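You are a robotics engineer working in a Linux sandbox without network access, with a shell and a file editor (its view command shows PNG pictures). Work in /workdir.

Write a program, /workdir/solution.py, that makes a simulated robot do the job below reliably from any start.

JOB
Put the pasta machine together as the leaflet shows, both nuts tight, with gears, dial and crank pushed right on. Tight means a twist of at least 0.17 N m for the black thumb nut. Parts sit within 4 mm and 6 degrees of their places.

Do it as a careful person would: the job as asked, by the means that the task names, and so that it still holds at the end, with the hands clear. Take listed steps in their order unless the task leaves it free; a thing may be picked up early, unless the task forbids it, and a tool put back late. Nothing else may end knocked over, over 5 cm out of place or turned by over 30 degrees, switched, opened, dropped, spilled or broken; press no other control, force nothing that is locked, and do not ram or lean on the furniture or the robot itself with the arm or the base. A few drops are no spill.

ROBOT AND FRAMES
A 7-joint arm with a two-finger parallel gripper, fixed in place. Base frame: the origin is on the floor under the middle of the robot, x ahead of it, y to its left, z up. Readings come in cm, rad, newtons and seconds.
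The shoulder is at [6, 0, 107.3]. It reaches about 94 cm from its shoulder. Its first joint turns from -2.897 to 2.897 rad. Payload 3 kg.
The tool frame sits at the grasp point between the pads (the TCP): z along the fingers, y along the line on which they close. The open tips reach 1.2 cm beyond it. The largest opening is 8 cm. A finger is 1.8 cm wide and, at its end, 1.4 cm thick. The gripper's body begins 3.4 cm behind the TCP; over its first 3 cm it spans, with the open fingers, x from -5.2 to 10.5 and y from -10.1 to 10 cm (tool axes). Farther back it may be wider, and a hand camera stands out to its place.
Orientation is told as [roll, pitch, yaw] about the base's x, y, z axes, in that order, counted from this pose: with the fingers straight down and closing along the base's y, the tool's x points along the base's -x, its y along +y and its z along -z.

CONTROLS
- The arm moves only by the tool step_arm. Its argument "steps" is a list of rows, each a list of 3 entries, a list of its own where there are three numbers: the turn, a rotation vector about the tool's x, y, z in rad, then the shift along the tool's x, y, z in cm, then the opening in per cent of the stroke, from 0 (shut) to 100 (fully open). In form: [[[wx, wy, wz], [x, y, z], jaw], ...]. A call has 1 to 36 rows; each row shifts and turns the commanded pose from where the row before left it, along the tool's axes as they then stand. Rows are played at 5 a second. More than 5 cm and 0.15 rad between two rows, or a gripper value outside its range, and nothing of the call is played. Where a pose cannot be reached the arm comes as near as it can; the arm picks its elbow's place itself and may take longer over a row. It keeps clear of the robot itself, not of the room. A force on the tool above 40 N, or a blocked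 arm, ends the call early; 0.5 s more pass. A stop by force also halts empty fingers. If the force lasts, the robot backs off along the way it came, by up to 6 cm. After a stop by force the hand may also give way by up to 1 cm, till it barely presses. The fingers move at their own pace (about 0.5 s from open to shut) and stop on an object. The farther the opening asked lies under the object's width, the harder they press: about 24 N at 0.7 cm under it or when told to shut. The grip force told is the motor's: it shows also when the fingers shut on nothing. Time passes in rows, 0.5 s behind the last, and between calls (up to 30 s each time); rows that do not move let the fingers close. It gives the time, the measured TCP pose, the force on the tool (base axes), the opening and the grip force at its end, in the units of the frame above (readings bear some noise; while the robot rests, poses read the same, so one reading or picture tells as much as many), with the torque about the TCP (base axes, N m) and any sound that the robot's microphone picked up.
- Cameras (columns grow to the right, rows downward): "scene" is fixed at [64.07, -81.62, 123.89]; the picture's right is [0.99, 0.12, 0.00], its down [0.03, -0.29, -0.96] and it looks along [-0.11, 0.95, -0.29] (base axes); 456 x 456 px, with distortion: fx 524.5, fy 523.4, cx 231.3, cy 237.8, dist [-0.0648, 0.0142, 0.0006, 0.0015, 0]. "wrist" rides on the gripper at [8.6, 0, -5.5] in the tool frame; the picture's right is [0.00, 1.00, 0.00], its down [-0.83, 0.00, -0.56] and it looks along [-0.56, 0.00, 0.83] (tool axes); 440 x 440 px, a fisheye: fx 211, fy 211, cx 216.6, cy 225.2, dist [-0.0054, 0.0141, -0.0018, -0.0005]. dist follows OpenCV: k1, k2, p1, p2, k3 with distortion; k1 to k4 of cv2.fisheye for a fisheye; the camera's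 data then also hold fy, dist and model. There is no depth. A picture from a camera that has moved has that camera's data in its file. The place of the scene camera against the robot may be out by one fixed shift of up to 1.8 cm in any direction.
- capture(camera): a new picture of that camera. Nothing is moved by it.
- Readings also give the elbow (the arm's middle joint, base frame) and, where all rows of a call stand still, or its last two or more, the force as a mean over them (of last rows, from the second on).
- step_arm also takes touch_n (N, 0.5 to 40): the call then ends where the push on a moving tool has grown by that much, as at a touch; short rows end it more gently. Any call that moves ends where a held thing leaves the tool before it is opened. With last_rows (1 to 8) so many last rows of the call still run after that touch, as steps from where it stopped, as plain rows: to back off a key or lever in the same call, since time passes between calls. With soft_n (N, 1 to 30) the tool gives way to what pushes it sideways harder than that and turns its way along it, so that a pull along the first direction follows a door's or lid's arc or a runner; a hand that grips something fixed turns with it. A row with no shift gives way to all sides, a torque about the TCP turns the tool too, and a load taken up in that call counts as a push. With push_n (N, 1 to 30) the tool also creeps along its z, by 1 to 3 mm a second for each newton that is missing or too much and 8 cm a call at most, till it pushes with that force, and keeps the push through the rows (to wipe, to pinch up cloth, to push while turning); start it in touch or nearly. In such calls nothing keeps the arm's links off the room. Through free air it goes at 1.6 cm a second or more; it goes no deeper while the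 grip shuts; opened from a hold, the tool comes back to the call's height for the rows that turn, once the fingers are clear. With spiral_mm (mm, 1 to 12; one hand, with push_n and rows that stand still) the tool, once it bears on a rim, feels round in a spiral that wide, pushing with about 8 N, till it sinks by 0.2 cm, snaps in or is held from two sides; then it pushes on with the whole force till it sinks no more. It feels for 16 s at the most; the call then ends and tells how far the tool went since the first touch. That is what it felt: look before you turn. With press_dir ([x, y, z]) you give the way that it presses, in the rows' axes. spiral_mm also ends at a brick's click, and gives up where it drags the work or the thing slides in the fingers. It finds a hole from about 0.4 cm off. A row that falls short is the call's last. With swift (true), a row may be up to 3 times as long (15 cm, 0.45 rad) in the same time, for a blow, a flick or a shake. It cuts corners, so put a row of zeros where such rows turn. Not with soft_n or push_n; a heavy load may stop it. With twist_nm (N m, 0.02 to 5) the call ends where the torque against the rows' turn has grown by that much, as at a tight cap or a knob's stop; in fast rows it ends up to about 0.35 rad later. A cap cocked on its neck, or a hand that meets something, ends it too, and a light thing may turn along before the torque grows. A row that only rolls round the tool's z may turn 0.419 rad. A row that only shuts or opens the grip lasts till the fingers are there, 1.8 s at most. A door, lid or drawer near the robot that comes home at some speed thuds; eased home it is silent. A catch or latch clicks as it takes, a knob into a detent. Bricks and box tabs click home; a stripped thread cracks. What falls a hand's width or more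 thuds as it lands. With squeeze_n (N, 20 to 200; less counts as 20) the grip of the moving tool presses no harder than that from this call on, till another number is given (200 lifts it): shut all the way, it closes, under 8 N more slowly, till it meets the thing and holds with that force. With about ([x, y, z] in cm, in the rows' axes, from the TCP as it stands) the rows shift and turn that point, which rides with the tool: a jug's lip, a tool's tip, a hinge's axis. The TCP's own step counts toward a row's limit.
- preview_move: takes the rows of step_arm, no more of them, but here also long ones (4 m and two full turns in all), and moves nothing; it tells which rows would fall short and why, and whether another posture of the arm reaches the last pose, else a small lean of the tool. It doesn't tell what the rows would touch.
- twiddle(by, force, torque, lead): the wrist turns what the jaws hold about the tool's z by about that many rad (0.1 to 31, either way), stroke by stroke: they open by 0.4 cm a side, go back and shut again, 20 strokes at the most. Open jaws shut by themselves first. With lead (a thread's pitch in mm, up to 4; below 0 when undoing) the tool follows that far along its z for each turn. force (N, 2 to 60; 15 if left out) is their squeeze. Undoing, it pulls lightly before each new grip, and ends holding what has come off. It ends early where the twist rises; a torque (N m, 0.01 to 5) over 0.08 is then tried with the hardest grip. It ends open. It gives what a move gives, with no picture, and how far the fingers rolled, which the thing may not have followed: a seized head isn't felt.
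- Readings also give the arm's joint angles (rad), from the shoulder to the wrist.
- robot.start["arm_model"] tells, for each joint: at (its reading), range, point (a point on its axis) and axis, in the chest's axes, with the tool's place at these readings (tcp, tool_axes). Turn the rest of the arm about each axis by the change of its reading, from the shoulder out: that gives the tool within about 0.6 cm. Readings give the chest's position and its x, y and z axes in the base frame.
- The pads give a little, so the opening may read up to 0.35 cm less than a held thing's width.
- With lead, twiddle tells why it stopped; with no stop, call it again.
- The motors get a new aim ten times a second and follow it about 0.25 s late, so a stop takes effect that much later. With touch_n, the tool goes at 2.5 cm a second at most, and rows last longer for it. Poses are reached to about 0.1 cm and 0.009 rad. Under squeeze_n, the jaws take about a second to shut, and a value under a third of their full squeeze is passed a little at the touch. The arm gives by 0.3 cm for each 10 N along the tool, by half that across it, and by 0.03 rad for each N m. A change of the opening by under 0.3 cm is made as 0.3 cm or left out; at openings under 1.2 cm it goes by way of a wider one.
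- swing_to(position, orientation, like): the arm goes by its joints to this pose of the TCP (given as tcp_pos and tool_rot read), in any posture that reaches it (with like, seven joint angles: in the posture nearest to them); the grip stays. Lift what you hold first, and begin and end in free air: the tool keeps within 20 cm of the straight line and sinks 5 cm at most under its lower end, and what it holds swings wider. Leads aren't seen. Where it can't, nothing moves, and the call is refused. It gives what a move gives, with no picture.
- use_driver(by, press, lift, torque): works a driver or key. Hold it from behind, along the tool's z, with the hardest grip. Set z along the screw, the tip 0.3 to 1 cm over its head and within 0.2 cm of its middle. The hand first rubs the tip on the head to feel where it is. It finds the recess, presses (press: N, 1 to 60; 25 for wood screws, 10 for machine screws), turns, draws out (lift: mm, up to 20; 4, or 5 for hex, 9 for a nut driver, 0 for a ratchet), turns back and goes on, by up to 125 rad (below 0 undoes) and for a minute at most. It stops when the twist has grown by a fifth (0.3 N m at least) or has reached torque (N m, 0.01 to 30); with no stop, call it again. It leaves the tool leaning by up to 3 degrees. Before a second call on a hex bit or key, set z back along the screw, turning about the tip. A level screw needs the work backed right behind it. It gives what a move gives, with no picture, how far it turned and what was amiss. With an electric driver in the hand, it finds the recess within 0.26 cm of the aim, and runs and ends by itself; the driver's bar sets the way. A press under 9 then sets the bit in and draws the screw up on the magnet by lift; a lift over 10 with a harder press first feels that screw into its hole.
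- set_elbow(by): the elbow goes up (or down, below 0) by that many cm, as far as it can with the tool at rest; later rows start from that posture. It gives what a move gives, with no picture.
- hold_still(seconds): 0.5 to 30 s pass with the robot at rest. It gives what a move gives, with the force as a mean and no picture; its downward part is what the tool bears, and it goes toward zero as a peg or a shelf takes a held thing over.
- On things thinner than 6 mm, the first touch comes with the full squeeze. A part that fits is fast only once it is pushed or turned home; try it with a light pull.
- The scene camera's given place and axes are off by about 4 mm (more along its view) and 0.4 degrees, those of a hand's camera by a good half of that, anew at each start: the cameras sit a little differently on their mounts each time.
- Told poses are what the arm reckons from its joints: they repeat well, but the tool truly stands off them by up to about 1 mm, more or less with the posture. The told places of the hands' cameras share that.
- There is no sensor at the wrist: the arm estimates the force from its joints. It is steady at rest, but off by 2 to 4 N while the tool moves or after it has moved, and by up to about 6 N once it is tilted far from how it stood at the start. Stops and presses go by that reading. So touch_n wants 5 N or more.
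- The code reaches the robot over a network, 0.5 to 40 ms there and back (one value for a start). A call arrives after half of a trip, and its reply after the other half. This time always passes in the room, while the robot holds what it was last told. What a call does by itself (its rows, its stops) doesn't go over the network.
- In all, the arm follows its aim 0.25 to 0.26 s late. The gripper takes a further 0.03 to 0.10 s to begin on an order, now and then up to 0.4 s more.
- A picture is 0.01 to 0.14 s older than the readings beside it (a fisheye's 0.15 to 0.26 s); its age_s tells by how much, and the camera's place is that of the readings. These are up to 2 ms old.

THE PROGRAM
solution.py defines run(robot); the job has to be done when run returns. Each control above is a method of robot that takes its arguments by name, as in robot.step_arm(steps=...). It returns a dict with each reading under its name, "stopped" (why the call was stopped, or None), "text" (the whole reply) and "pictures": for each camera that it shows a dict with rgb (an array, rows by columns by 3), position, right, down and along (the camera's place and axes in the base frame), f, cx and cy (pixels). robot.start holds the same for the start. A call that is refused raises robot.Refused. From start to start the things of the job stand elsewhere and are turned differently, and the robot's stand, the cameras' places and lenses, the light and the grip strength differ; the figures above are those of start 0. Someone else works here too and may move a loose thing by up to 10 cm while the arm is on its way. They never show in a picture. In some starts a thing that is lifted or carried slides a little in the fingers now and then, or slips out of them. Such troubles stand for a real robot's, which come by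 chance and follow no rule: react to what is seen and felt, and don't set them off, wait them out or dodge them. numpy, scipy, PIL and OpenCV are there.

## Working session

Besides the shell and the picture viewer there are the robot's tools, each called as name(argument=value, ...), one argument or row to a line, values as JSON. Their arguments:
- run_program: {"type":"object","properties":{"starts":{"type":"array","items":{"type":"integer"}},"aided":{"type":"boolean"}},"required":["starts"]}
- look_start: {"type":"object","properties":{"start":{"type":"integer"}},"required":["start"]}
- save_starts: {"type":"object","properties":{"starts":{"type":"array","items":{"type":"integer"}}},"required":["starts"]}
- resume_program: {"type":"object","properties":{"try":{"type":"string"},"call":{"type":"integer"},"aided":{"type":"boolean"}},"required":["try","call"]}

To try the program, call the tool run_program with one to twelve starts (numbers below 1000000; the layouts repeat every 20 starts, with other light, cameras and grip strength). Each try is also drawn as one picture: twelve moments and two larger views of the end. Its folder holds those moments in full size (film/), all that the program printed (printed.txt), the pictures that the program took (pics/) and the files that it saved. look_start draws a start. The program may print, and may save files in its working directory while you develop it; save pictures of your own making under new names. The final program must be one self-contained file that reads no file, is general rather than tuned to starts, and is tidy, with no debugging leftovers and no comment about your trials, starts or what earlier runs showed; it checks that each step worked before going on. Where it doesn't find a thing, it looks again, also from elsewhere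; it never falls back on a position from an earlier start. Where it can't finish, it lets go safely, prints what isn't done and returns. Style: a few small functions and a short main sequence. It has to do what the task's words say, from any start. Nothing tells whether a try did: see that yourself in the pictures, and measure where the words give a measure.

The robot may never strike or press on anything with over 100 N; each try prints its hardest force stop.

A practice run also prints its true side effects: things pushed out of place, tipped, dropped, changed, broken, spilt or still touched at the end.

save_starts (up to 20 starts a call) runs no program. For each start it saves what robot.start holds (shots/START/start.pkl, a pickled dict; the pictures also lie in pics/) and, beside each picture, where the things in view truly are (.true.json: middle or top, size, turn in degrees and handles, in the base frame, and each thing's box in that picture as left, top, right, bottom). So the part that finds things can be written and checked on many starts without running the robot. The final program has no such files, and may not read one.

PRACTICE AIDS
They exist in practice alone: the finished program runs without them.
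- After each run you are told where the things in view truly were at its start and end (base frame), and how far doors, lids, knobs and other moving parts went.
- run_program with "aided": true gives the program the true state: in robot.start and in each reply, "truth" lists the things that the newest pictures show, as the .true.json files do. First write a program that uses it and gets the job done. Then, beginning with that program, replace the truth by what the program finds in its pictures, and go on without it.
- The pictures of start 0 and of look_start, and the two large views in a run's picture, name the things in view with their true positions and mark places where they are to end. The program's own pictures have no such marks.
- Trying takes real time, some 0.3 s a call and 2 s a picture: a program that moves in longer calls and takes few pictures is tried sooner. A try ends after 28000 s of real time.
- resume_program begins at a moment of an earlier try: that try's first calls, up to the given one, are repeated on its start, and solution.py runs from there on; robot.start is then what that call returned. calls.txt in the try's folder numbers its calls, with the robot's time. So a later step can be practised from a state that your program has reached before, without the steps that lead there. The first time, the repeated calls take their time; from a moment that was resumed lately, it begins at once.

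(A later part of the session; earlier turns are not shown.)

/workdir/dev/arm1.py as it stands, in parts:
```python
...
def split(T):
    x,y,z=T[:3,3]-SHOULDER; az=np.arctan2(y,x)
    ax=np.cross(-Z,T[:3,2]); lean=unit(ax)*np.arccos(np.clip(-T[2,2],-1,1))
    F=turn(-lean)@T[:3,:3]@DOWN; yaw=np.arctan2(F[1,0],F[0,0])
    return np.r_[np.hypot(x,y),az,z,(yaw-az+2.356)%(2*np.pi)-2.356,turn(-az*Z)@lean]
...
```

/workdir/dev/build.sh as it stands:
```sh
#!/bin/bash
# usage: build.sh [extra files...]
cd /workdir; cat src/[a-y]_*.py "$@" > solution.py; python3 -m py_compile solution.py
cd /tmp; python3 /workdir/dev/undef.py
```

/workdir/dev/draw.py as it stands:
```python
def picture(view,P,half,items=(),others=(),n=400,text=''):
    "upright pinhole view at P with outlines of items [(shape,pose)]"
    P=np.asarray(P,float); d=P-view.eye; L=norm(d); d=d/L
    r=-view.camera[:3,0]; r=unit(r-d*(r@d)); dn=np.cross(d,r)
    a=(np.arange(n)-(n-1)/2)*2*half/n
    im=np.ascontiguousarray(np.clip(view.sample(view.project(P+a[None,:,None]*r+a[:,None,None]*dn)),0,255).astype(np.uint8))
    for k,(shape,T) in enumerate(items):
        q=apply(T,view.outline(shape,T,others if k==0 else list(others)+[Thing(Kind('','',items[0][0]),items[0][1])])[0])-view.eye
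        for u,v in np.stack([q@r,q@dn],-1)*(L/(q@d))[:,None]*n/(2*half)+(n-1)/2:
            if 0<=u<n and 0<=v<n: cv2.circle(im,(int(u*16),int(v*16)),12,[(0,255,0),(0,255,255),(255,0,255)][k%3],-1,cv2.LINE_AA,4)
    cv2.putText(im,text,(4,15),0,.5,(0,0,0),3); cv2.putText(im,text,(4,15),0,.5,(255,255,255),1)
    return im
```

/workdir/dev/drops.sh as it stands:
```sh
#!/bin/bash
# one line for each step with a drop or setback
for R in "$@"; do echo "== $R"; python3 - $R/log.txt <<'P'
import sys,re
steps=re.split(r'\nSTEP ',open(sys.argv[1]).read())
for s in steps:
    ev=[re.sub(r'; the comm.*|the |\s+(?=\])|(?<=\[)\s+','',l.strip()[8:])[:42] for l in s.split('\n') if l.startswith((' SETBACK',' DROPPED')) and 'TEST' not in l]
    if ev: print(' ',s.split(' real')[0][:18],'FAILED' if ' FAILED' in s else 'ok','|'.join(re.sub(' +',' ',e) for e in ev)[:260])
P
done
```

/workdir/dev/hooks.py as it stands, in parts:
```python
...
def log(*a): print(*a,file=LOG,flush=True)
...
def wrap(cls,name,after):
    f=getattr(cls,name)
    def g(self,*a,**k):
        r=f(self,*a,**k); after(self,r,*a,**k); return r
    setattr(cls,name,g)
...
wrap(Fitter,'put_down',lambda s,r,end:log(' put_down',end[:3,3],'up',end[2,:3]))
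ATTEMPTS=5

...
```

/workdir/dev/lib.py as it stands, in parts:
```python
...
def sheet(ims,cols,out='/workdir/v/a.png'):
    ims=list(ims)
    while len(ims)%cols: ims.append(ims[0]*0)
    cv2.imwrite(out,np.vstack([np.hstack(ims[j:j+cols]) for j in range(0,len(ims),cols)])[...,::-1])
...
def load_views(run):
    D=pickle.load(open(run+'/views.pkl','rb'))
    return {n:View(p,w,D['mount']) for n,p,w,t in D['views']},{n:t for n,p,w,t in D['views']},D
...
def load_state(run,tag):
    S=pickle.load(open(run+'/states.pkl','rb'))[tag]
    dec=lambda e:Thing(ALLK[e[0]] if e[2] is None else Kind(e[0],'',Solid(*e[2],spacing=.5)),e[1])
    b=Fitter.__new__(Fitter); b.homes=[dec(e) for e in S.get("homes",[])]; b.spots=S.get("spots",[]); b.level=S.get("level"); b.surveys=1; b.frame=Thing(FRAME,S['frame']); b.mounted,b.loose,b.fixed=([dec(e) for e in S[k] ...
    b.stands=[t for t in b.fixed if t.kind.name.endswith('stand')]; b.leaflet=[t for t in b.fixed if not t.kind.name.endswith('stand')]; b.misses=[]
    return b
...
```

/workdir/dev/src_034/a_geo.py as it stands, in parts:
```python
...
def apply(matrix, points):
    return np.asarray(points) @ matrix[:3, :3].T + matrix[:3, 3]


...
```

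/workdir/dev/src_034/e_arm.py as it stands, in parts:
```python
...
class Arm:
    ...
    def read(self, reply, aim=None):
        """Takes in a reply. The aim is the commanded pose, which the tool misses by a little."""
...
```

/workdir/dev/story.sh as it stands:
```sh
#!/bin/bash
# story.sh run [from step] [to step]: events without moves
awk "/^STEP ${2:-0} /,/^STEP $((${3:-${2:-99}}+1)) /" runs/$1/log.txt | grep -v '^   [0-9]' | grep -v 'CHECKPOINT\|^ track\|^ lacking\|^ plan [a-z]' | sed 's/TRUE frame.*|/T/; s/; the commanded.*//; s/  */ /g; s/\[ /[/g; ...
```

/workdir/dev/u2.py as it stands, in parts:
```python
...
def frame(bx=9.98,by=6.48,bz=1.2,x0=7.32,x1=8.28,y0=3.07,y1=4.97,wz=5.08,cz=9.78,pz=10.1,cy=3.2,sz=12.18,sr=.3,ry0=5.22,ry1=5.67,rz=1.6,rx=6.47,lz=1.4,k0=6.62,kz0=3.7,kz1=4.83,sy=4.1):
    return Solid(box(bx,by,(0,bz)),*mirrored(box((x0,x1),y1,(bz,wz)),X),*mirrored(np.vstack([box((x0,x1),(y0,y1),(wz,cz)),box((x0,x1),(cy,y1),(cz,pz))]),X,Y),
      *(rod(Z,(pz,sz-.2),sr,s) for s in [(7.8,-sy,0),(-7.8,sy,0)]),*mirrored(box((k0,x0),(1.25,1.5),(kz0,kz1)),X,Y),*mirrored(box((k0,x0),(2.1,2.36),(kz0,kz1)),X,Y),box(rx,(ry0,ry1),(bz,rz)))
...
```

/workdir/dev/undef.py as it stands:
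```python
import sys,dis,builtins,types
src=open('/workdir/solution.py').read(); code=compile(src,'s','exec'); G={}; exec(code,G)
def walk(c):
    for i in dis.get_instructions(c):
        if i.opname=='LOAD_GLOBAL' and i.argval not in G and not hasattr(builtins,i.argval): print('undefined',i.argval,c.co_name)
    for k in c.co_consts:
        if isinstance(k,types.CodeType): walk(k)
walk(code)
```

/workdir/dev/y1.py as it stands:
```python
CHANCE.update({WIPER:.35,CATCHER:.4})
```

```bash
cd /workdir; dev/story.sh 035_start310 10 12 | cut -c1-170
```

```text
STEP 10 thumb nut
 plan NONE thumb nut
 locate thumb nut [58.08 10.71 75.61] sc 0.84 tilt 0.0
 locate thumb nut [58.12 10.72 75.59] sc 0.86 tilt 0.0
 INSPECT thumb nut off [-0.03 -0.01 -0.39] [0. -0. -0.2] sc 0.79 0.78 [40.93 35.17 74.54] 
 SETBACK the thumb nut is not seated
 plan NONE thumb nut
 INSPECT thumb nut off [-0.04 -0.01 0.22] [-68.6 166.3 0. ] sc 0.68 0.76 [40.91 35.16 74.54] 
 INSPECT thumb nut off [-0.02 0. 0.25] [-68.6 166.3 -0. ] sc 0.68 0.82 [40.91 35.17 74.54] 
 plan NONE thumb nut
 detour w 2.55 tilt 180->105 lean 30->45 [27.44 34.89 75.94]
 put_down [27.44 34.89 75.94] up [0.97 0. -0.26]
 locate thumb nut [27.09 34.92 75.79] sc 0.71 tilt 91.0
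 plan NONE thumb nut
 detour w 1.6 tilt 91->90 lean 3->0 [60.94 26.89 75.78]
 put_down [60.94 26.89 75.78] up [1. 0. 0.]
 locate thumb nut [60.97 26.98 75.82] sc 0.78 tilt 91.0
 INSPECT thumb nut off [0.03 -0.06 0.58] [0.3 0.5 0.7] sc 0.82 0.74 [40.91 35.13 74.54] 
 TWIST 0.2- 3.74 ['fingers rolled: 12.497']
 TWIST 0.2- 3.64 ['fingers rolled: 12.497']
 TWIST 0.2+ 3.62 ['fingers rolled: 0.367', 'stopped: the twist at the wrist rose to the torque asked for']
 TWIST 0.3+ 3.62 ['fingers rolled: 0.192', 'stopped: the twist at the wrist rose to the torque asked for']
 INSPECT thumb nut off [0.03 -0.05 -0. ] [-0. 0. 4.3] sc 0.70 0.77 [40.86 35.07 74.54] 
STEP 11 thumb nut
 plan NONE thumb nut
 locate thumb nut [59.06 -2.31 75.45] sc 0.64 tilt 0.0
 locate thumb nut [59.52 -1.93 75.71] sc 0.64 tilt 90.0
 plan NONE thumb nut
 detour w 2.55 tilt 90->90 lean 0->0 [27.44 34.89 75.78]
 put_down [27.44 34.89 75.78] up [1. 0. 0.]
 locate thumb nut [27.34 34.84 75.73] sc 0.79 tilt 90.0
 INSPECT thumb nut off [-0.07 -0.05 0.55] [-0.2 0. 0.2] sc 0.79 0.74 [40.94 35. 74.54] 
 TWIST 0.2- 3.83 ['fingers rolled: 12.497']
 TWIST 0.2- 3.81 ['fingers rolled: 12.497']
 TWIST 0.2+ 3.77 ['fingers rolled: 0.489', 'stopped: the twist at the wrist rose to the torque asked for']
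 TWIST 0.3+ 3.72 ['fingers rolled: 0.035', 'stopped: the twist at the wrist rose to the torque asked for']
 INSPECT thumb nut off [-0.08 -0.04 -0.07] [-0. -0. 5.1] sc 0.86 0.71 [40.91 35.01 74.54] 
STEP 12 hopper
 locate hopper [63.3 40.66 77.23] sc 0.84 tilt 0.0
 locate hopper [63.27 40.61 77.23] sc 0.84 tilt 0.0
 INSPECT hopper off [-0.14 -0.08 0.11] [0.4 0.7 0. ] sc 0.63 0.76 [40.86 35.08 74.54] 
STEP 13 gear
```

View /workdir/runs/035_start310/film.png

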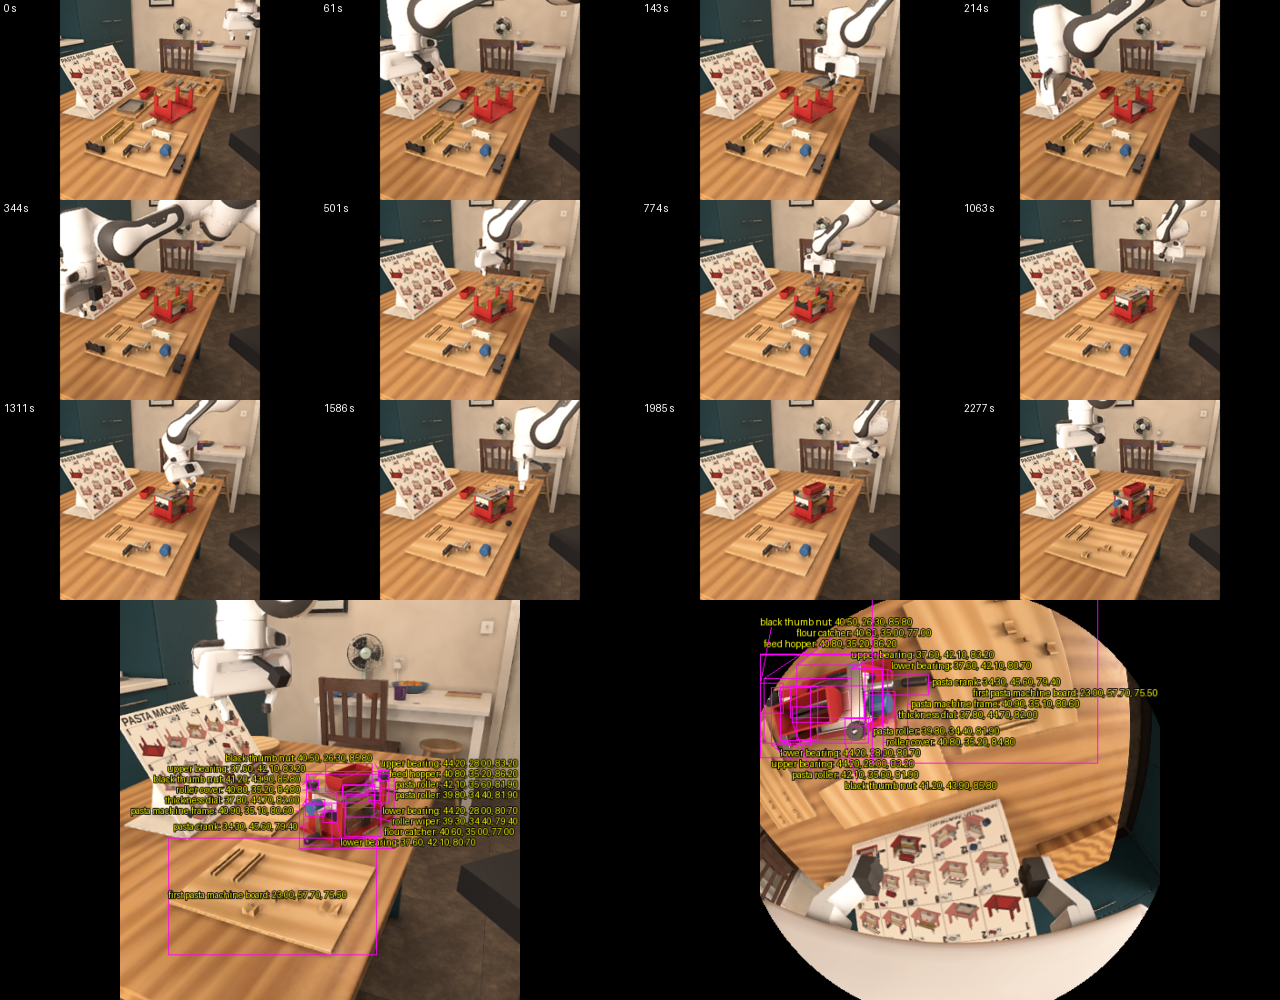

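```bash
cd /workdir; cat >> dev/hooks.py <<'EOF'
wrap(Fitter,'nudge',lambda s,r,part:log(' nudge',r,part.place))
EOF
sed -i 's/^ATTEMPTS=5/ATTEMPTS=6/' dev/hooks.py; dev/build.sh dev/draw.py dev/hooks.py dev/drops.py dev/y1.py; rm -rf dev/src_036; cp -r src dev/src_036
```

```text
undefined RND _arm_drop
undefined RND _arm_drop
undefined RND _arm_drop
undefined RND _arm_drop
undefined RESUME run
undefined RESUME run
```

run_program(
  starts=[414,400,401,402,406,407,412,416,417,413],
)

```text
start 414: the program ran to its end; ended at 1668 s after 584 calls; force stops 0; side effects: none; picture: runs/036_start414/film.png
truly, at the start (base frame, cm): pasta machine frame middle [44.0, -0.5, 80.6], turned -101.0 degrees; lower bearing middle [31.5, 27.5, 76.4], turned 86.0 degrees; upper bearing middle [48.5, 25.7, 76.5], turned -90.0 degrees; roller wiper middle [54.7, 26.7, 76.4], turned -91.0 degrees; pasta roller middle [56.6, -37.1, 76.9], turned 177.0 degrees; brass gear middle [39.8, -28.2, 76.9], turned 82.0 degrees; lower bearing middle [31.6, 17.6, 76.5], turned 132.0 degrees; upper bearing middle [46.6, 19.3, 76.5], turned -91.0 degrees; roller wiper middle [59.7, 26.6, 76.4], turned -91.0 degrees; pasta roller middle [62.6, -37.6, 76.9], turned 177.0 degrees; brass gear middle [39.3, -34.2, 76.9], turned 81.0 degrees; thickness dial middle [35.8, 32.3, 77.2], turned 84.0 degrees; pasta crank middle [45.2, 34.2, 76.9], turned 179.0 degrees; roller cover middle [48.3, -34.4, 76.4], turned -95.0 degrees; feed hopper middle [66.3, -13.0, 77.2], turned 88.0 degrees; flour catcher middle [63.5, 5.5, 76.6], turned -90.0 degrees
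truly, at the end (base frame, cm): pasta machine frame middle [44.1, -0.5, 80.6], turned -101.0 degrees; lower bearing middle [42.6, -8.3, 80.7], turned -101.0 degrees; upper bearing middle [42.6, -8.3, 83.2], turned 79.0 degrees; pasta roller middle [42.8, -0.4, 81.9], turned 169.0 degrees; lower bearing middle [45.6, 7.1, 80.7], turned -102.0 degrees; upper bearing middle [45.5, 7.1, 83.2], turned -101.0 degrees; roller wiper middle [42.3, -0.2, 79.4], turned -101.0 degrees; pasta roller middle [45.4, -0.9, 81.9], turned 169.0 degrees; thickness dial middle [47.2, 9.0, 81.9], turned -11.0 degrees; pasta crank middle [45.0, 11.8, 79.4], turned 21.0 degrees; roller cover middle [44.1, -0.6, 84.8], turned -101.0 degrees; feed hopper middle [44.1, -0.6, 86.2], turned 79.0 degrees; flour catcher middle [43.8, -0.5, 77.0], turned -101.0 degrees; black thumb nut middle [38.6, -7.4, 85.8], turned -131.0 degrees; black thumb nut middle [49.6, 6.3, 85.8], turned 102.0 degrees; first pasta machine board middle [47.2, 28.8, 75.5], turned -91.0 degrees
DONE []

start 400: the program ran to its end; ended at 2245 s after 829 calls; force stops 0; side effects: none; picture: runs/036_start400/film.png
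truly, at the start (base frame, cm): pasta machine frame middle [43.6, 44.3, 80.6], turned -36.0 degrees; lower bearing middle [5.7, 61.2, 76.3], turned -179.0 degrees; upper bearing middle [24.6, 79.1, 76.5], turned 132.0 degrees; roller wiper middle [31.0, 69.1, 76.4], turned -46.0 degrees; pasta roller middle [74.4, 24.2, 76.9], turned -138.0 degrees; brass gear middle [56.2, 18.6, 76.9], turned 127.0 degrees; lower bearing middle [21.2, 47.8, 76.5], turned 69.0 degrees; upper bearing middle [30.5, 58.1, 76.5], turned -46.0 degrees; roller wiper middle [34.6, 72.6, 76.4], turned -46.0 degrees; pasta roller middle [79.0, 28.0, 76.9], turned -138.0 degrees; brass gear middle [60.1, 14.0, 76.9], turned 127.0 degrees; thickness dial middle [13.7, 59.7, 77.2], turned 130.0 degrees; pasta crank middle [19.0, 67.7, 76.9], turned -136.0 degrees; roller cover middle [66.6, 20.3, 76.4], turned -50.0 degrees; feed hopper middle [63.3, 47.7, 77.2], turned -45.0 degrees; flour catcher middle [51.6, 59.4, 76.6], turned -45.0 degrees
truly, at the end (base frame, cm): pasta machine frame middle [43.9, 44.0, 80.6], turned -39.0 degrees; lower bearing middle [50.0, 39.1, 80.7], turned 141.0 degrees; upper bearing middle [50.0, 39.1, 83.2], turned -39.0 degrees; pasta roller middle [43.2, 42.9, 81.9], turned -129.0 degrees; brass gear middle [52.2, 39.0, 81.9], turned -129.0 degrees; lower bearing middle [37.8, 48.9, 80.7], turned 141.0 degrees; upper bearing middle [37.8, 48.9, 83.2], turned 141.0 degrees; roller wiper middle [42.8, 42.7, 79.4], turned -39.0 degrees; pasta roller middle [44.8, 45.0, 81.9], turned -129.0 degrees; brass gear middle [50.6, 36.9, 81.9], turned 51.0 degrees; thickness dial middle [37.0, 51.4, 81.9], turned 51.0 degrees; pasta crank middle [33.4, 50.5, 79.4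], turned 88.0 degrees; roller cover middle [43.9, 44.1, 84.8], turned -39.0 degrees; feed hopper middle [43.9, 44.1, 86.2], turned -39.0 degrees; flour catcher middle [43.6, 43.8, 77.0], turned -39.0 degrees; black thumb nut middle [47.4, 35.9, 85.8], turned -6.0 degrees
DONE []

start 401: the program ran to its end; ended at 2770 s after 988 calls; force stops 1, the hardest at 40 N; side effects: none; picture: runs/036_start401/film.png
truly, at the start (base frame, cm): pasta machine frame middle [38.0, -26.2, 80.6], turned -147.0 degrees; lower bearing middle [70.9, -2.6, 76.5], turned -39.0 degrees; upper bearing middle [58.2, -8.7, 76.5], turned -131.0 degrees; roller wiper middle [65.6, -12.4, 76.4], turned -131.0 degrees; pasta roller middle [19.4, -54.4, 76.9], turned 138.0 degrees; brass gear middle [11.9, -37.0, 76.9], turned 43.0 degrees; lower bearing middle [59.2, 9.5, 76.5], turned 105.0 degrees; upper bearing middle [54.6, -12.8, 76.5], turned -131.0 degrees; roller wiper middle [69.4, -15.7, 76.4], turned -131.0 degrees; pasta roller middle [23.7, -58.6, 76.9], turned 138.0 degrees; brass gear middle [7.7, -41.3, 76.9], turned 43.0 degrees; thickness dial middle [54.8, 4.1, 77.2], turned 47.0 degrees; pasta crank middle [63.2, -0.5, 76.9], turned 139.0 degrees; roller cover middle [14.6, -47.1, 76.4], turned -134.0 degrees; feed hopper middle [44.2, -45.6, 77.2], turned -135.0 degrees; flour catcher middle [55.9, -33.9, 76.6], turned -135.0 degrees
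truly, at the end (base frame, cm): pasta machine frame middle [38.3, -26.4, 80.6], turned -146.0 degrees; lower bearing middle [44.7, -22.0, 80.7], turned 34.0 degrees; upper bearing middle [31.8, -30.8, 83.2], turned 34.0 degrees; pasta roller middle [37.4, -25.4, 81.9], turned 124.0 degrees; brass gear middle [29.6, -30.7, 81.9], turned -56.0 degrees; lower bearing middle [31.8, -30.8, 80.7], turned 34.0 degrees; upper bearing middle [44.7, -22.0, 83.2], turned 34.0 degrees; pasta roller middle [39.0, -27.5, 81.9], turned 124.0 degrees; brass gear middle [31.1, -32.8, 81.9], turned 124.0 degrees; thickness dial middle [47.3, -22.0, 81.9], turned -56.0 degrees; pasta crank middle [47.7, -18.4, 79.4], turned 30.0 degrees; roller cover middle [38.3, -26.4, 84.8], turned -146.0 degrees; feed hopper middle [38.3, -26.4, 86.2], turned -146.0 degrees; flour catcher middle [38.1, -26.0, 77.0], turned -146.0 degrees; black thumb nut middle [47.0, -25.4, 85.8], turned 53.0 degrees; black thumb nut middle [29.5, -27.4, 85.8], turned 86.0 degrees
DONE []

start 402: the program ran to its end; ended at 2530 s after 931 calls; force stops 0; side effects: pm crank is still touched; picture: runs/036_start402/film.png
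truly, at the start (base frame, cm): pasta machine frame middle [37.0, 32.5, 80.6], turned -21.0 degrees; lower bearing middle [18.3, 54.2, 76.5], turned -176.0 degrees; upper bearing middle [13.1, 71.2, 76.5], turned 134.0 degrees; roller wiper middle [22.6, 61.5, 76.4], turned -45.0 degrees; pasta roller middle [69.7, 13.5, 76.9], turned -146.0 degrees; brass gear middle [51.0, 10.5, 76.9], turned 119.0 degrees; lower bearing middle [10.5, 44.5, 76.5], turned -96.0 degrees; upper bearing middle [22.3, 50.6, 76.5], turned -45.0 degrees; roller wiper middle [26.2, 65.1, 76.4], turned -45.0 degrees; pasta roller middle [74.8, 16.6, 76.9], turned -146.0 degrees; brass gear middle [54.1, 5.4, 76.9], turned 119.0 degrees; thickness dial middle [5.4, 51.9, 77.2], turned 133.0 degrees; pasta crank middle [10.6, 60.0, 76.9], turned -135.0 degrees; roller cover middle [61.4, 10.7, 76.4], turned -58.0 degrees; feed hopper middle [56.2, 40.7, 77.2], turned -45.0 degrees; flour catcher middle [44.5, 52.3, 76.6], turned -45.0 degrees
truly, at the end (base frame, cm): pasta machine frame middle [36.9, 32.9, 80.6], turned -24.0 degrees; lower bearing middle [44.1, 29.8, 80.7], turned 156.0 degrees; upper bearing middle [44.1, 29.8, 83.2], turned -24.0 degrees; pasta roller middle [36.5, 31.6, 81.9], turned 66.0 degrees; lower bearing middle [29.8, 36.1, 80.7], turned -24.0 degrees; upper bearing middle [29.8, 36.1, 83.2], turned -24.0 degrees; roller wiper middle [36.2, 31.3, 79.4], turned -24.0 degrees; pasta roller middle [37.6, 34.2, 81.9], turned -114.0 degrees; brass gear middle [45.2, 27.8, 81.9], turned 66.0 degrees; thickness dial middle [28.3, 38.3, 81.9], turned -114.0 degrees; pasta crank middle [48.1, 18.3, 86.2], turned -30.0 degrees; roller cover middle [36.9, 33.0, 84.8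], turned -24.0 degrees; feed hopper middle [37.0, 33.1, 86.2], turned -24.0 degrees; flour catcher middle [36.7, 32.6, 77.0], turned -24.0 degrees; black thumb nut middle [42.4, 26.0, 85.8], turned -65.0 degrees; black thumb nut middle [31.5, 39.9, 85.8], turned -169.0 degrees
DONE [16]

start 406: the program ran to its end; ended at 1962 s after 679 calls; force stops 0; side effects: none; picture: runs/036_start406/film.png
truly, at the start (base frame, cm): pasta machine frame middle [52.6, 38.1, 80.6], turned -62.0 degrees; lower bearing middle [37.5, 57.7, 76.5], turned 168.0 degrees; upper bearing middle [31.5, 75.1, 76.5], turned 169.0 degrees; roller wiper middle [40.3, 65.1, 76.4], turned -45.0 degrees; pasta roller middle [82.7, 21.3, 76.9], turned -133.0 degrees; brass gear middle [65.1, 14.1, 76.9], turned 132.0 degrees; lower bearing middle [29.5, 44.6, 76.5], turned -112.0 degrees; upper bearing middle [14.4, 57.9, 76.4], turned 88.0 degrees; roller wiper middle [43.8, 68.6, 76.4], turned -45.0 degrees; pasta roller middle [87.0, 25.5, 76.9], turned -133.0 degrees; brass gear middle [69.4, 9.9, 76.9], turned 132.0 degrees; thickness dial middle [23.1, 55.4, 77.2], turned 130.0 degrees; pasta crank middle [28.3, 63.5, 76.9], turned -135.0 degrees; roller cover middle [75.3, 16.7, 76.4], turned -45.0 degrees; feed hopper middle [73.9, 44.2, 77.2], turned -45.0 degrees; flour catcher middle [62.2, 55.9, 76.6], turned -45.0 degrees
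truly, at the end (base frame, cm): pasta machine frame middle [52.5, 38.0, 80.6], turned -63.0 degrees; lower bearing middle [49.0, 45.0, 80.7], turned -64.0 degrees; upper bearing middle [49.0, 45.0, 83.2], turned -63.0 degrees; roller wiper middle [54.2, 38.9, 79.4], turned -63.0 degrees; pasta roller middle [51.4, 37.3, 81.9], turned -153.0 degrees; lower bearing middle [56.1, 31.1, 80.7], turned 117.0 degrees; upper bearing middle [56.1, 31.1, 83.2], turned -63.0 degrees; roller wiper middle [50.9, 37.2, 79.4], turned -63.0 degrees; pasta roller middle [53.8, 38.5, 81.9], turned -153.0 degrees; thickness dial middle [49.2, 47.5, 82.0], turned 27.0 degrees; pasta crank middle [45.7, 48.4, 79.4], turned 114.0 degrees; roller cover middle [52.5, 38.0, 84.8], turned -63.0 degrees; feed hopper middle [52.5, 38.0, 86.2], turned -62.0 degrees; flour catcher middle [52.2, 37.9, 77.0], turned -62.0 degrees; black thumb nut middle [52.4, 29.2, 85.8], turned -119.0 degrees; black thumb nut middle [52.6, 46.8, 85.8], turned -139.0 degrees
DONE []

start 407: the program ran to its end; ended at 2385 s after 859 calls; force stops 0; side effects: none; picture: runs/036_start407/film.png
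truly, at the start (base frame, cm): pasta machine frame middle [52.9, 40.0, 80.6], turned -49.0 degrees; lower bearing middle [22.0, 52.7, 76.5], turned 28.0 degrees; upper bearing middle [32.0, 62.3, 76.5], turned -45.0 degrees; roller wiper middle [36.2, 69.3, 76.4], turned -45.0 degrees; pasta roller middle [80.2, 25.7, 76.9], turned -134.0 degrees; brass gear middle [62.6, 18.6, 76.9], turned 131.0 degrees; lower bearing middle [29.1, 51.7, 76.5], turned -45.0 degrees; upper bearing middle [35.8, 58.4, 76.5], turned -45.0 degrees; roller wiper middle [39.8, 72.8, 76.4], turned -45.0 degrees; pasta roller middle [84.5, 29.9, 76.9], turned -134.0 degrees; brass gear middle [66.8, 14.4, 76.9], turned 131.0 degrees; thickness dial middle [19.0, 59.7, 77.2], turned 135.0 degrees; pasta crank middle [24.2, 67.8, 76.9], turned -135.0 degrees; roller cover middle [72.8, 21.1, 76.4], turned -45.0 degrees; feed hopper middle [70.4, 47.7, 77.2], turned -45.0 degrees; flour catcher middle [58.7, 59.4, 76.6], turned -45.0 degrees
truly, at the end (base frame, cm): pasta machine frame middle [53.2, 39.8, 80.6], turned -47.0 degrees; lower bearing middle [58.6, 34.1, 80.7], turned -47.0 degrees; upper bearing middle [58.6, 34.1, 83.2], turned -47.0 degrees; pasta roller middle [52.3, 38.8, 81.9], turned -137.0 degrees; brass gear middle [60.8, 33.6, 81.9], turned -137.0 degrees; lower bearing middle [47.9, 45.5, 80.7], turned -47.0 degrees; upper bearing middle [47.9, 45.5, 83.2], turned -47.0 degrees; roller wiper middle [51.9, 38.6, 79.4], turned -47.0 degrees; pasta roller middle [54.3, 40.6, 81.9], turned -137.0 degrees; brass gear middle [58.9, 31.8, 81.9], turned 43.0 degrees; thickness dial middle [47.3, 48.0, 81.9], turned 43.0 degrees; pasta crank middle [43.9, 48.0, 79.4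], turned -168.0 degrees; roller cover middle [53.2, 39.8, 84.8], turned -47.0 degrees; feed hopper middle [73.9, 34.3, 77.2], turned -16.0 degrees; flour catcher middle [52.9, 39.5, 77.0], turned -47.0 degrees; black thumb nut middle [55.5, 31.3, 85.8], turned -79.0 degrees
DONE [12]

start 412: the program ran to its end; ended at 1493 s after 584 calls; force stops 0; side effects: none; picture: runs/036_start412/film.png
truly, at the start (base frame, cm): pasta machine frame middle [39.7, 39.4, 80.6], turned -30.0 degrees; lower bearing middle [11.7, 54.5, 76.5], turned -44.0 degrees; upper bearing middle [-2.7, 62.2, 76.5], turned 59.0 degrees; roller wiper middle [22.6, 68.4, 76.4], turned -44.0 degrees; pasta roller middle [65.2, 24.6, 76.9], turned -133.0 degrees; brass gear middle [47.6, 17.4, 76.9], turned 132.0 degrees; lower bearing middle [11.5, 48.7, 76.5], turned -35.0 degrees; upper bearing middle [20.5, 53.3, 76.5], turned -160.0 degrees; roller wiper middle [26.0, 71.9, 76.4], turned -44.0 degrees; pasta roller middle [69.4, 28.8, 76.9], turned -133.0 degrees; brass gear middle [51.8, 13.2, 76.9], turned 132.0 degrees; thickness dial middle [5.4, 58.6, 77.2], turned 133.0 degrees; pasta crank middle [10.5, 66.7, 76.9], turned -134.0 degrees; roller cover middle [57.7, 20.0, 76.4], turned -45.0 degrees; feed hopper middle [56.2, 47.7, 77.2], turned -45.0 degrees; flour catcher middle [44.5, 59.4, 76.6], turned -45.0 degrees
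truly, at the end (base frame, cm): pasta machine frame middle [39.7, 39.4, 80.6], turned -30.0 degrees; lower bearing middle [46.5, 35.5, 80.7], turned 150.0 degrees; upper bearing middle [46.5, 35.5, 83.2], turned -30.0 degrees; pasta roller middle [39.0, 38.3, 81.9], turned 60.0 degrees; brass gear middle [47.6, 17.5, 76.9], turned 133.0 degrees; lower bearing middle [32.9, 43.3, 80.7], turned -30.0 degrees; upper bearing middle [33.0, 43.4, 83.2], turned 150.0 degrees; roller wiper middle [38.8, 37.9, 79.4], turned -30.0 degrees; pasta roller middle [40.3, 40.6, 81.9], turned 60.0 degrees; brass gear middle [51.9, 13.3, 76.9], turned 134.0 degrees; thickness dial middle [5.4, 58.6, 77.2], turned 125.0 degrees; pasta crank middle [10.5, 66.7, 76.9], turned -134.0 degrees; roller cover middle [57.9, 20.0, 76.4], turned -45.0 degrees; feed hopper middle [56.2, 47.7, 77.2], turned -45.0 degrees; flour catcher middle [39.6, 39.2, 77.3], turned -30.0 degrees; black thumb nut middle [55.3, 9.8, 76.0], turned -45.0 degrees
DONE [9]

start 416: the program ran to its end; ended at 1688 s after 679 calls; force stops 0; side effects: none; picture: runs/036_start416/film.png
truly, at the start (base frame, cm): pasta machine frame middle [52.9, 29.5, 80.6], turned -50.0 degrees; lower bearing middle [11.0, 52.7, 76.5], turned 131.0 degrees; upper bearing middle [26.4, 46.8, 76.5], turned -20.0 degrees; roller wiper middle [31.4, 58.9, 76.4], turned -43.0 degrees; pasta roller middle [75.3, 13.8, 76.9], turned -134.0 degrees; brass gear middle [57.7, 6.6, 76.9], turned 132.0 degrees; lower bearing middle [33.1, 60.5, 76.5], turned 47.0 degrees; upper bearing middle [43.6, 58.1, 76.5], turned 133.0 degrees; roller wiper middle [34.8, 62.6, 76.4], turned -43.0 degrees; pasta roller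 middle [79.5, 18.0, 76.9], turned -133.0 degrees; brass gear middle [61.9, 2.4, 76.9], turned 132.0 degrees; thickness dial middle [14.5, 48.7, 77.2], turned 134.0 degrees; pasta crank middle [19.4, 57.0, 76.9], turned -133.0 degrees; roller cover middle [67.9, 9.2, 76.4], turned -45.0 degrees; feed hopper middle [66.8, 37.1, 77.2], turned -45.0 degrees; flour catcher middle [55.2, 48.8, 76.6], turned -45.0 degrees
truly, at the end (base frame, cm): pasta machine frame middle [53.0, 29.6, 80.6], turned -50.0 degrees; lower bearing middle [11.1, 52.8, 76.5], turned 131.0 degrees; upper bearing middle [26.5, 46.8, 76.5], turned -20.0 degrees; roller wiper middle [54.4, 30.8, 79.4], turned -50.0 degrees; pasta roller middle [75.3, 13.8, 76.9], turned -134.0 degrees; brass gear middle [57.7, 6.6, 76.9], turned 132.0 degrees; lower bearing middle [42.5, 44.3, 75.7], turned 178.0 degrees; upper bearing middle [43.6, 58.2, 76.5], turned 133.0 degrees; roller wiper middle [51.3, 32.4, 79.3], turned -46.0 degrees; pasta roller middle [79.5, 18.0, 76.9], turned -133.0 degrees; brass gear middle [61.9, 2.4, 76.9], turned 132.0 degrees; thickness dial middle [14.5, 48.7, 77.2], turned -152.0 degrees; pasta crank middle [19.4, 57.0, 76.9], turned -133.0 degrees; roller cover middle [67.9, 9.2, 76.4], turned -45.0 degrees; feed hopper middle [66.8, 37.1, 77.2], turned -45.0 degrees; flour catcher middle [52.7, 29.4, 77.0], turned -50.0 degrees
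DONE [2, 3]

start 417: the program ran to its end; ended at 1821 s after 657 calls; force stops 0; side effects: none; picture: runs/036_start417/film.png
truly, at the start (base frame, cm): pasta machine frame middle [36.2, 40.7, 80.6], turned -44.0 degrees; lower bearing middle [2.6, 65.8, 76.5], turned -102.0 degrees; upper bearing middle [18.7, 63.8, 76.5], turned -40.0 degrees; roller wiper middle [22.3, 71.2, 76.4], turned -40.0 degrees; pasta roller middle [66.1, 24.2, 76.9], turned -137.0 degrees; brass gear middle [48.1, 18.4, 76.9], turned 128.0 degrees; lower bearing middle [13.7, 53.4, 76.5], turned 177.0 degrees; upper bearing middle [24.8, 60.6, 76.5], turned 41.0 degrees; roller wiper middle [25.5, 75.0, 76.4], turned -40.0 degrees; pasta roller middle [70.7, 28.2, 76.9], turned -137.0 degrees; brass gear middle [52.0, 13.8, 76.9], turned 128.0 degrees; thickness dial middle [6.0, 60.1, 77.2], turned 137.0 degrees; pasta crank middle [10.5, 68.6, 76.9], turned -130.0 degrees; roller cover middle [58.4, 20.2, 76.4], turned -49.0 degrees; feed hopper middle [56.2, 47.7, 77.2], turned -45.0 degrees; flour catcher middle [44.5, 59.4, 76.6], turned -45.0 degrees
truly, at the end (base frame, cm): pasta machine frame middle [36.7, 41.0, 80.6], turned -44.0 degrees; lower bearing middle [42.3, 35.5, 80.7], turned 136.0 degrees; upper bearing middle [42.3, 35.5, 83.2], turned -44.0 degrees; pasta roller middle [35.8, 39.9, 81.9], turned 46.0 degrees; lower bearing middle [31.1, 46.4, 80.7], turned -45.0 degrees; upper bearing middle [31.1, 46.4, 83.2], turned 136.0 degrees; pasta roller middle [37.7, 41.8, 81.9], turned -135.0 degrees; thickness dial middle [30.5, 49.0, 81.9], turned 46.0 degrees; pasta crank middle [27.0, 48.6, 79.4], turned 154.0 degrees; roller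 cover middle [36.7, 40.9, 84.8], turned -44.0 degrees; feed hopper middle [36.6, 40.9, 86.2], turned -44.0 degrees; flour catcher middle [36.4, 40.7, 77.0], turned -44.0 degrees; black thumb nut middle [34.0, 49.3, 85.8], turned 83.0 degrees; black thumb nut middle [39.4, 32.6, 85.8], turned -146.0 degrees; first pasta machine board middle [16.1, 66.9, 75.5], turned -40.0 degrees; third pasta machine board middle [49.8, 54.1, 74.9], turned -45.0 degrees
DONE []

start 413: the program ran to its end; ended at 2649 s after 983 calls; force stops 0; side effects: none; picture: runs/036_start413/film.png
truly, at the start (base frame, cm): pasta machine frame middle [65.3, 5.9, 80.6], turned -92.0 degrees; lower bearing middle [54.5, 30.2, 76.5], turned -90.0 degrees; upper bearing middle [51.7, 25.6, 76.4], turned 97.0 degrees; roller wiper middle [75.1, 33.9, 76.4], turned -90.0 degrees; pasta roller middle [73.7, -30.8, 76.9], turned -180.0 degrees; brass gear middle [56.4, -23.0, 76.9], turned 85.0 degrees; lower bearing middle [66.9, 28.3, 76.5], turned 88.0 degrees; upper bearing middle [81.4, 44.0, 76.5], turned 88.0 degrees; roller wiper middle [80.1, 33.9, 76.4], turned -90.0 degrees; pasta roller middle [79.7, -31.0, 76.9], turned -180.0 degrees; brass gear middle [56.3, -29.0, 76.9], turned 85.0 degrees; thickness dial middle [56.1, 39.1, 77.2], turned 85.0 degrees; pasta crank middle [65.5, 41.2, 76.9], turned -180.0 degrees; roller cover middle [65.3, -28.6, 76.4], turned -91.0 degrees; feed hopper middle [83.5, -6.0, 77.2], turned -90.0 degrees; flour catcher middle [83.5, 10.5, 76.6], turned -90.0 degrees
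truly, at the end (base frame, cm): pasta machine frame middle [65.5, 6.0, 80.6], turned -91.0 degrees; lower bearing middle [65.4, -1.8, 80.7], turned -91.0 degrees; upper bearing middle [65.7, 13.8, 83.2], turned 89.0 degrees; pasta roller middle [64.2, 5.9, 81.9], turned -1.0 degrees; lower bearing middle [65.7, 13.8, 80.7], turned -91.0 degrees; upper bearing middle [65.4, -1.8, 83.2], turned -91.0 degrees; pasta roller middle [66.9, 5.9, 81.9], turned 178.0 degrees; thickness dial middle [67.2, 16.1, 81.9], turned -2.0 degrees; pasta crank middle [64.4, 18.4, 79.4], turned 67.0 degrees; roller cover middle [65.6, 6.1, 84.8], turned -91.0 degrees; feed hopper middle [65.5, 6.2, 86.2], turned -91.0 degrees; flour catcher middle [65.2, 6.1, 77.0], turned -91.0 degrees; black thumb nut middle [61.3, -1.7, 85.8], turned -172.0 degrees; black thumb nut middle [69.8, 13.8, 85.8], turned 58.0 degrees; first pasta machine board middle [67.6, 35.8, 75.5], turned -90.0 degrees; third pasta machine board middle [83.5, 3.5, 74.9], turned -90.0 degrees
DONE [2]
```

```bash
cd /workdir; dev/drops.sh runs/036* | cut -c1-300
```

```text
== runs/036_start400
  0 flour catcher ok flour catcher at [0.03 -8.76 9.39]|part has slipped out of fingers
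  2 wiper ok wiper at [2.39 -1.86 10.06]|part has slipped out of fingers
  4 lower bearing ok lower bearing at [7.85 0.03 11.49]|part has slipped out of fingers|lower bearing does not go in
  5 roller ok roller at [0.07 -1.07 9.91]|part has slipped out of fingers
  8 upper bearing ok upper bearing has moved|upper bearing at [4.58 2.15 17.96]|part has slipped out of fingers
  9 cover ok cover at [32.47 -4.23 5.33]|part has slipped out of fingers
  13 gear ok gear at [26.86 -12.12 6.05]|part has slipped out of fingers
  14 gear ok gear at [11.56 -1.73 8.14]
  15 dial ok dial at [-13.26 1.79 8.07]|part has slipped out of fingers
  16 crank ok crank at [-35.38 5.27 5.67]|part has slipped out of fingers
== runs/036_start401
  0 flour catcher ok flour catcher at [-3.29 -8.53 7.12]|part has slipped out of fingers|flour catcher is not in fingers|flour catcher has moved|flour catcher is not in sight|flour catcher is not in sight
  6 roller ok roller at [6.05 7.91 14.32]|part has slipped out of fingers|roller can't be gripped as it lies|roller can't be gripped as it lies
  10 thumb nut ok thumb nut at [17.15 -0.75 13.34]|part has slipped out of fingers
  11 thumb nut ok thumb nut at [18.34 -3.98 4.88]|part has slipped out of fingers|thumb nut is not where it was
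  12 hopper ok hopper at [5.88 19.18 7.24]|part has slipped out of fingers
  13 gear ok gear at [14. 1.61 7.85]|part has slipped out of fingers|gear is not in fingers
  14 gear ok gear at [21.17 0.72 5.72]|part has slipped out of fingers
  15 dial ok dial at [-13.38 1.72 7.99]|part has slipped out of fingers|dial is not in fingers
  16 crank ok crank at [-35.05 -3.85 7.33]|part has slipped out of fingers
== runs/036_start402
  0 flour catcher ok flour catcher at [0.58 0.9 17.18]|part has slipped out of fingers
  3 lower bearing ok lower bearing at [-9.78 0.43 17.35]|part has slipped out of fingers
  4 lower bearing ok lower bearing at [1.34 4.75 17.4]|part has slipped out of fingers|lower bearing can't be gripped as it lies
  10 thumb nut ok thumb nut at [27.79 -26.93 5.13]|part has slipped out of fingers
  11 thumb nut ok thumb nut at [26.36 -15.15 8.17]|part has slipped out of fingers
  12 hopper ok hopper at [0.04 0.08 13.05]
  13 gear ok gear at [11.76 1.66 7.78]
  15 dial ok dial at [-20.47 3.52 8.56]|part has slipped out of fingers
  16 crank FAILED crank at [-15.96 3.51 7.5]|part has slipped out of fingers|crank does not sit in fingers as it should|crank does not sit in fingers as it should|crank does not sit in fingers as it should|crank does not sit in fingers as it should|something is in way|something
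== runs/036_start406
  0 flour catcher ok flour catcher at [3.31 -8.47 16.84]|part has slipped out of fingers|flour catcher is not where it was|flour catcher is not in sight|flour catcher is not in sight
  5 roller ok roller is not seated
  15 dial ok dial does not go in
  16 crank ok crank at [-20.58 2.69 7.6]|part has slipped out of fingers
== runs/036_start407
  2 wiper ok wiper has moved|wiper at [-3.36 2.23 17.55]|part has slipped out of fingers
  3 lower bearing ok lower bearing at [-7.84 0.09 8.13]|lower bearing is not seated
  4 lower bearing ok lower bearing at [6.66 0.12 17.16]|part has slipped out of fingers
  11 thumb nut ok thumb nut at [33.31 3.89 7.39]|part has slipped out of fingers
  12 hopper FAILED hopper at [3.53 11.26 15.55]|part has slipped out of fingers|hopper can't be gripped as it lies|hopper can't be gripped as it lies|hopper can't be gripped as it lies|something is in way|something is in way
  15 dial ok dial at [-30. -5.44 8.31]|part has slipped out of fingers
  16 crank ok crank at [-15.07 3.3 8.94]|part has slipped out of fingers|crank has moved|crank can't be gripped as it lies|crank has moved
== runs/036_start412
  1 wiper ok wiper is not seated
  6 roller ok roller at [-0.01 2.02 10.14]|part has slipped out of fingers
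  9 cover FAILED cover at [3.55 -7.01 16.29]|part has slipped out of fingers|cover does not go in|cover does not go in|cover does not go in|cover does not go in|cover does not go in
== runs/036_start413
  1 wiper ok wiper at [-1.08 2.38 17.38]|part has slipped out of fingers|wiper has moved|wiper has moved|wiper can't be gripped as it lies|wiper does not go in
  2 wiper FAILED wiper has moved|wiper has moved|wiper can't be gripped as it lies|wiper can't be gripped as it lies|wiper can't be gripped as it lies|wiper is not in fingers
  3 lower bearing ok lower bearing does not go in
  6 roller ok roller is not seated
  7 upper bearing ok upper bearing at [-12.27 -4.01 16.44]|part has slipped out of fingers
  9 cover ok cover at [18.95 -0.76 16.38]|part has slipped out of fingers
  10 thumb nut ok thumb nut at [17.31 -3.86 13.75]|part has slipped out of fingers
  12 hopper ok hopper at [0.05 0.09 14.1]
  14 gear ok gear at [33.49 -7.22 7.99]|part has slipped out of fingers
  15 dial ok dial at [-27.48 -4.92 8.28]|part has slipped out of fingers
== runs/036_start414
  2 wiper ok wiper at [-0.04 -1.86 12.8]|part has slipped out of fingers
  7 upper bearing ok upper bearing has moved
  12 hopper ok hopper at [4.92 17.09 10.72]|part has slipped out of fingers
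== runs/036_start416
  0 flour catcher ok flour catcher at [-0.06 -8.79 9.63]|part has slipped out of fingers
  1 wiper ok wiper at [-16.82 5.21 11.35]|part has slipped out of fingers
  2 wiper FAILED wiper at [-5.11 -1.76 17.71]|part has slipped out of fingers|wiper has moved|wiper is not in fingers|wiper is not in sight|wiper is not in fingers|wiper is not in fingers
  3 lower bearing FAILED lower bearing at [-24.25 1.72 8.44]|part has slipped out of fingers|lower bearing can't be gripped as it lies|lower bearing can't be gripped as it lies|lower bearing can't be gripped as it lies|lower bearing can't be gripped as it lies|lower bearing can't be g
== runs/036_start417
  2 wiper ok wiper at [-0.01 -1.83 7.8]|part has slipped out of fingers
  6 roller ok roller at [-0.03 1.99 16.75]|part has slipped out of fingers|roller is not seated
  9 cover ok cover at [30.03 0.21 5.33]|part has slipped out of fingers
  12 hopper ok hopper at [-0.03 0.07 14.35]
  15 dial ok dial at [-29.77 -3.95 8.27]|part has slipped out of fingers
```

```bash
cd /workdir; cat dev/show.sh; for x in "402 16" "407 12" "412 9"; do set -- $x; echo "=== $1"; dev/story.sh 036_start$1 $2 $2 | cut -c1-160 | head -42; done
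```

```text
show () 
{ 
    awk "/^STEP $2 /,/^STEP $(($2+1)) /" runs/$1/log.txt | sed 's/ q \[.*\]//; s/stopped in row/stop/; s/: the force on the.*//; s/TRUE frame//' | cut -c1-190
}
=== 402
STEP 16 crank
 locate crank [8.78 58.32 76.82] sc 0.82 tilt 0.0
 DROPPED crank at [-15.96 3.51 7.5 ]
 SETBACK the part has slipped out of the fingers
 locate crank [24.03 37.36 76.52] sc 0.84 tilt 17.0
 locate crank [23.99 37.35 76.57] sc 0.84 tilt 17.0
 SETBACK the crank does not sit in the fingers as it should
 put_down [24.01 37.36 76.52] up [-0. -0.27 0.96]
 locate crank [23.5 37.44 75.3 ] sc 0.84 tilt 0.0
 SETBACK the crank does not sit in the fingers as it should
 put_down [23.5 37.42 75.3 ] up [0. -0. 1.]
 locate crank [23.4 37.47 75.4 ] sc 0.84 tilt 0.0
 SETBACK the crank does not sit in the fingers as it should
 put_down [23.5 37.42 75.3 ] up [0. -0. 1.]
 locate crank [23.48 37.45 75.27] sc 0.83 tilt 0.0
 SETBACK the crank does not sit in the fingers as it should
 SETBACK something is in the way
 FAILED 
 SETBACK something is in the way
DONE [16]
=== 407
STEP 12 hopper
 locate hopper [70.3 47.72 77.17] sc 0.81 tilt 0.0
 DROPPED hopper at [3.53 11.26 15.55]
 SETBACK the part has slipped out of the fingers
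 locate hopper [67.62 48.34 77.17] sc 0.94 tilt 62.0
 locate hopper [67.66 48.36 77.22] sc 0.91 tilt 62.0
 plan NONE hopper
 detour NONE
 SETBACK the hopper can't be gripped as it lies
 plan NONE hopper
 locate hopper [67.66 48.38 77.2 ] sc 0.91 tilt 62.0
 plan NONE hopper
 detour NONE
 nudge True [69.31 42.25 77.2 ]
 locate hopper [70.3 40.83 77.14] sc 0.87 tilt 62.0
 plan NONE hopper
 detour NONE
 SETBACK the hopper can't be gripped as it lies
 plan NONE hopper
 locate hopper [70.3 40.84 77.27] sc 0.80 tilt 62.0
 plan NONE hopper
 detour NONE
 nudge True [70.3 32.84 77.27]
 locate hopper [73.61 34.06 77.1 ] sc 0.75 tilt 62.0
 plan NONE hopper
 detour NONE
 SETBACK the hopper can't be gripped as it lies
 seek [(([73.58, 34.12, 77.11]), 0.8)]
 plan NONE hopper
 locate hopper [73.57 34.08 77.21] sc 0.76 tilt 62.0
 plan NONE hopper
 detour NONE
 SETBACK something is in the way
 plan NONE hopper
 locate hopper [73.78 34.23 77.13] sc 0.80 tilt 62.0
 plan NONE hopper
 detour NONE
 SETBACK something is in the way
 FAILED 
STEP 13 gear
=== 412
STEP 9 cover
 locate cover [57.72 19.86 76.39] sc 1.01 tilt 0.0
 DROPPED cover at [3.55 -7.01 16.29]
 SETBACK the part has slipped out of the fingers
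 INSPECT cover off [0.02 0.07 0.07] [-0.3 -0.2 0.1] sc 0.34 0.88 [39.73 39.33 74.53] 
 locate cover [39. 24.51 75.28] sc 0.82 tilt 3.0
 SETBACK the cover does not go in
 put_down [57.71 19.87 76.4 ] up [0. -0. 1.]
 locate cover [57.82 19.83 76.4 ] sc 0.94 tilt 0.0
 SETBACK the cover does not go in
 put_down [57.8 19.83 76.42] up [0. -0. 1.]
 locate cover [57.83 19.72 76.42] sc 0.94 tilt 0.0
 SETBACK the cover does not go in
 put_down [57.8 19.83 76.42] up [0. -0. 1.]
 locate cover [57.86 19.94 76.42] sc 0.95 tilt 0.0
 SETBACK the cover does not go in
 put_down [57.8 19.83 76.42] up [0. -0. 1.]
 locate cover [57.79 19.74 76.42] sc 0.96 tilt 0.0
 SETBACK the cover does not go in
 FAILED 
 put_down [57.8 19.83 76.42] up [0. -0. 1.]
DONE [9]
```

```bash
cd /workdir; . dev/show.sh; show 036_start412 9 | grep -v "^   [0-9]" | cut -c1-170 | sed -n '8,26p'; cat > dev/t52.py <<'EOF'
exec(open('/workdir/dev/lib.py').read())
import re
def calls(run,tag,word):
    txt=open(run+'/log.txt').read().split('\nSTEP %d '%tag)[1].split('\nSTEP ')[0]; n=0; out=[]
    for l in txt.split('\n'):
        if m:=re.match(r'   (\d+) t',l): n=int(m.group(1))
        elif l.startswith(' '+word): out.append((n+1,l))
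    return out
def nums(l,k=0): return np.array(re.findall(r'\[([^]]*)\]',l)[k].split(),float)
if __name__=='__main__':
    ims=[]
    run='runs/036_start412'; V,T,D=load_views(run); b=load_state(run,9)
    for n,l in calls(run,9,'track')[1:4]: ims.append(picture(V[n],b.frame.place+10*Z,12,[],[],400,'412 %d'%n))
    run='runs/036_start402'; V,T,D=load_views(run); b=load_state(run,16)
    for n,l in calls(run,16,'locate')[3:4]: ims.append(picture(V[n],nums(l),9,[],[],400,'402 %d'%n))
    for n,l in calls(run,16,'SETBACK the crank')[:2]: ims.append(picture(V[n],apply(V[n].tool,(0,0,1)),7,[],[],400,'402 %d'%n))
    sheet(ims,3)
EOF
python3 dev/t52.py
```

```text
 INSPECT cover off [0.02 0.07 0.07] [-0.3 -0.2  0.1] sc 0.34 0.88 [39.73 39.33 74.53] 
 locate cover [39.   24.51 75.28] sc 0.82 tilt 3.0
 plan cover w 5.2 tcp in part [-0.16  0.    0.78] picktilt 18 room 0.15 lean [-15.  -0.] cam [1. 0.] end [ 0.    0.   10.31]
 track cover [-0.02 -7.95 15.72] [ 0.2 -0.1  0.4] hold [-0.11  0.    0.81] frame [39.72 39.31 74.53] sc 0.79 0.82
 track cover [ 0.01 -0.04 12.65] [ 0.1 -0.  -0.3] hold [-0.12  0.    0.8 ] frame [39.72 39.36 74.53] sc 0.75 0.48
 lacking 2.16
 lacking 2.03
 lacking 2.03
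 track cover [ 0.06 -7.91 15.09] [-0.2  0.3  0.3] hold [-0.11 -0.01  0.75] frame [39.71 39.35 74.53] sc 0.76 0.83
 track cover [ 0.02 -0.01 12.77] [-0.  -0.1  0.2] hold [-0.1  -0.01  0.72] frame [39.69 39.33 74.53] sc 0.77 0.41
 lacking 2.10
 lacking 2.02
 lacking 2.02
 track cover [ 0.03 -7.94 15.21] [-0.4  0.   0.2] hold [-0.09 -0.01  0.6 ] frame [39.69 39.3  74.53] sc 0.75 0.85
 track cover [ 0.04 -0.12 12.8 ] [-0.4  0.   0.1] hold [-0.09 -0.01  0.6 ] frame [39.71 39.32 74.53] sc 0.77 0.49
 lacking 2.17
 lacking 2.18
 lacking 2.18
 SETBACK the cover does not go in
```

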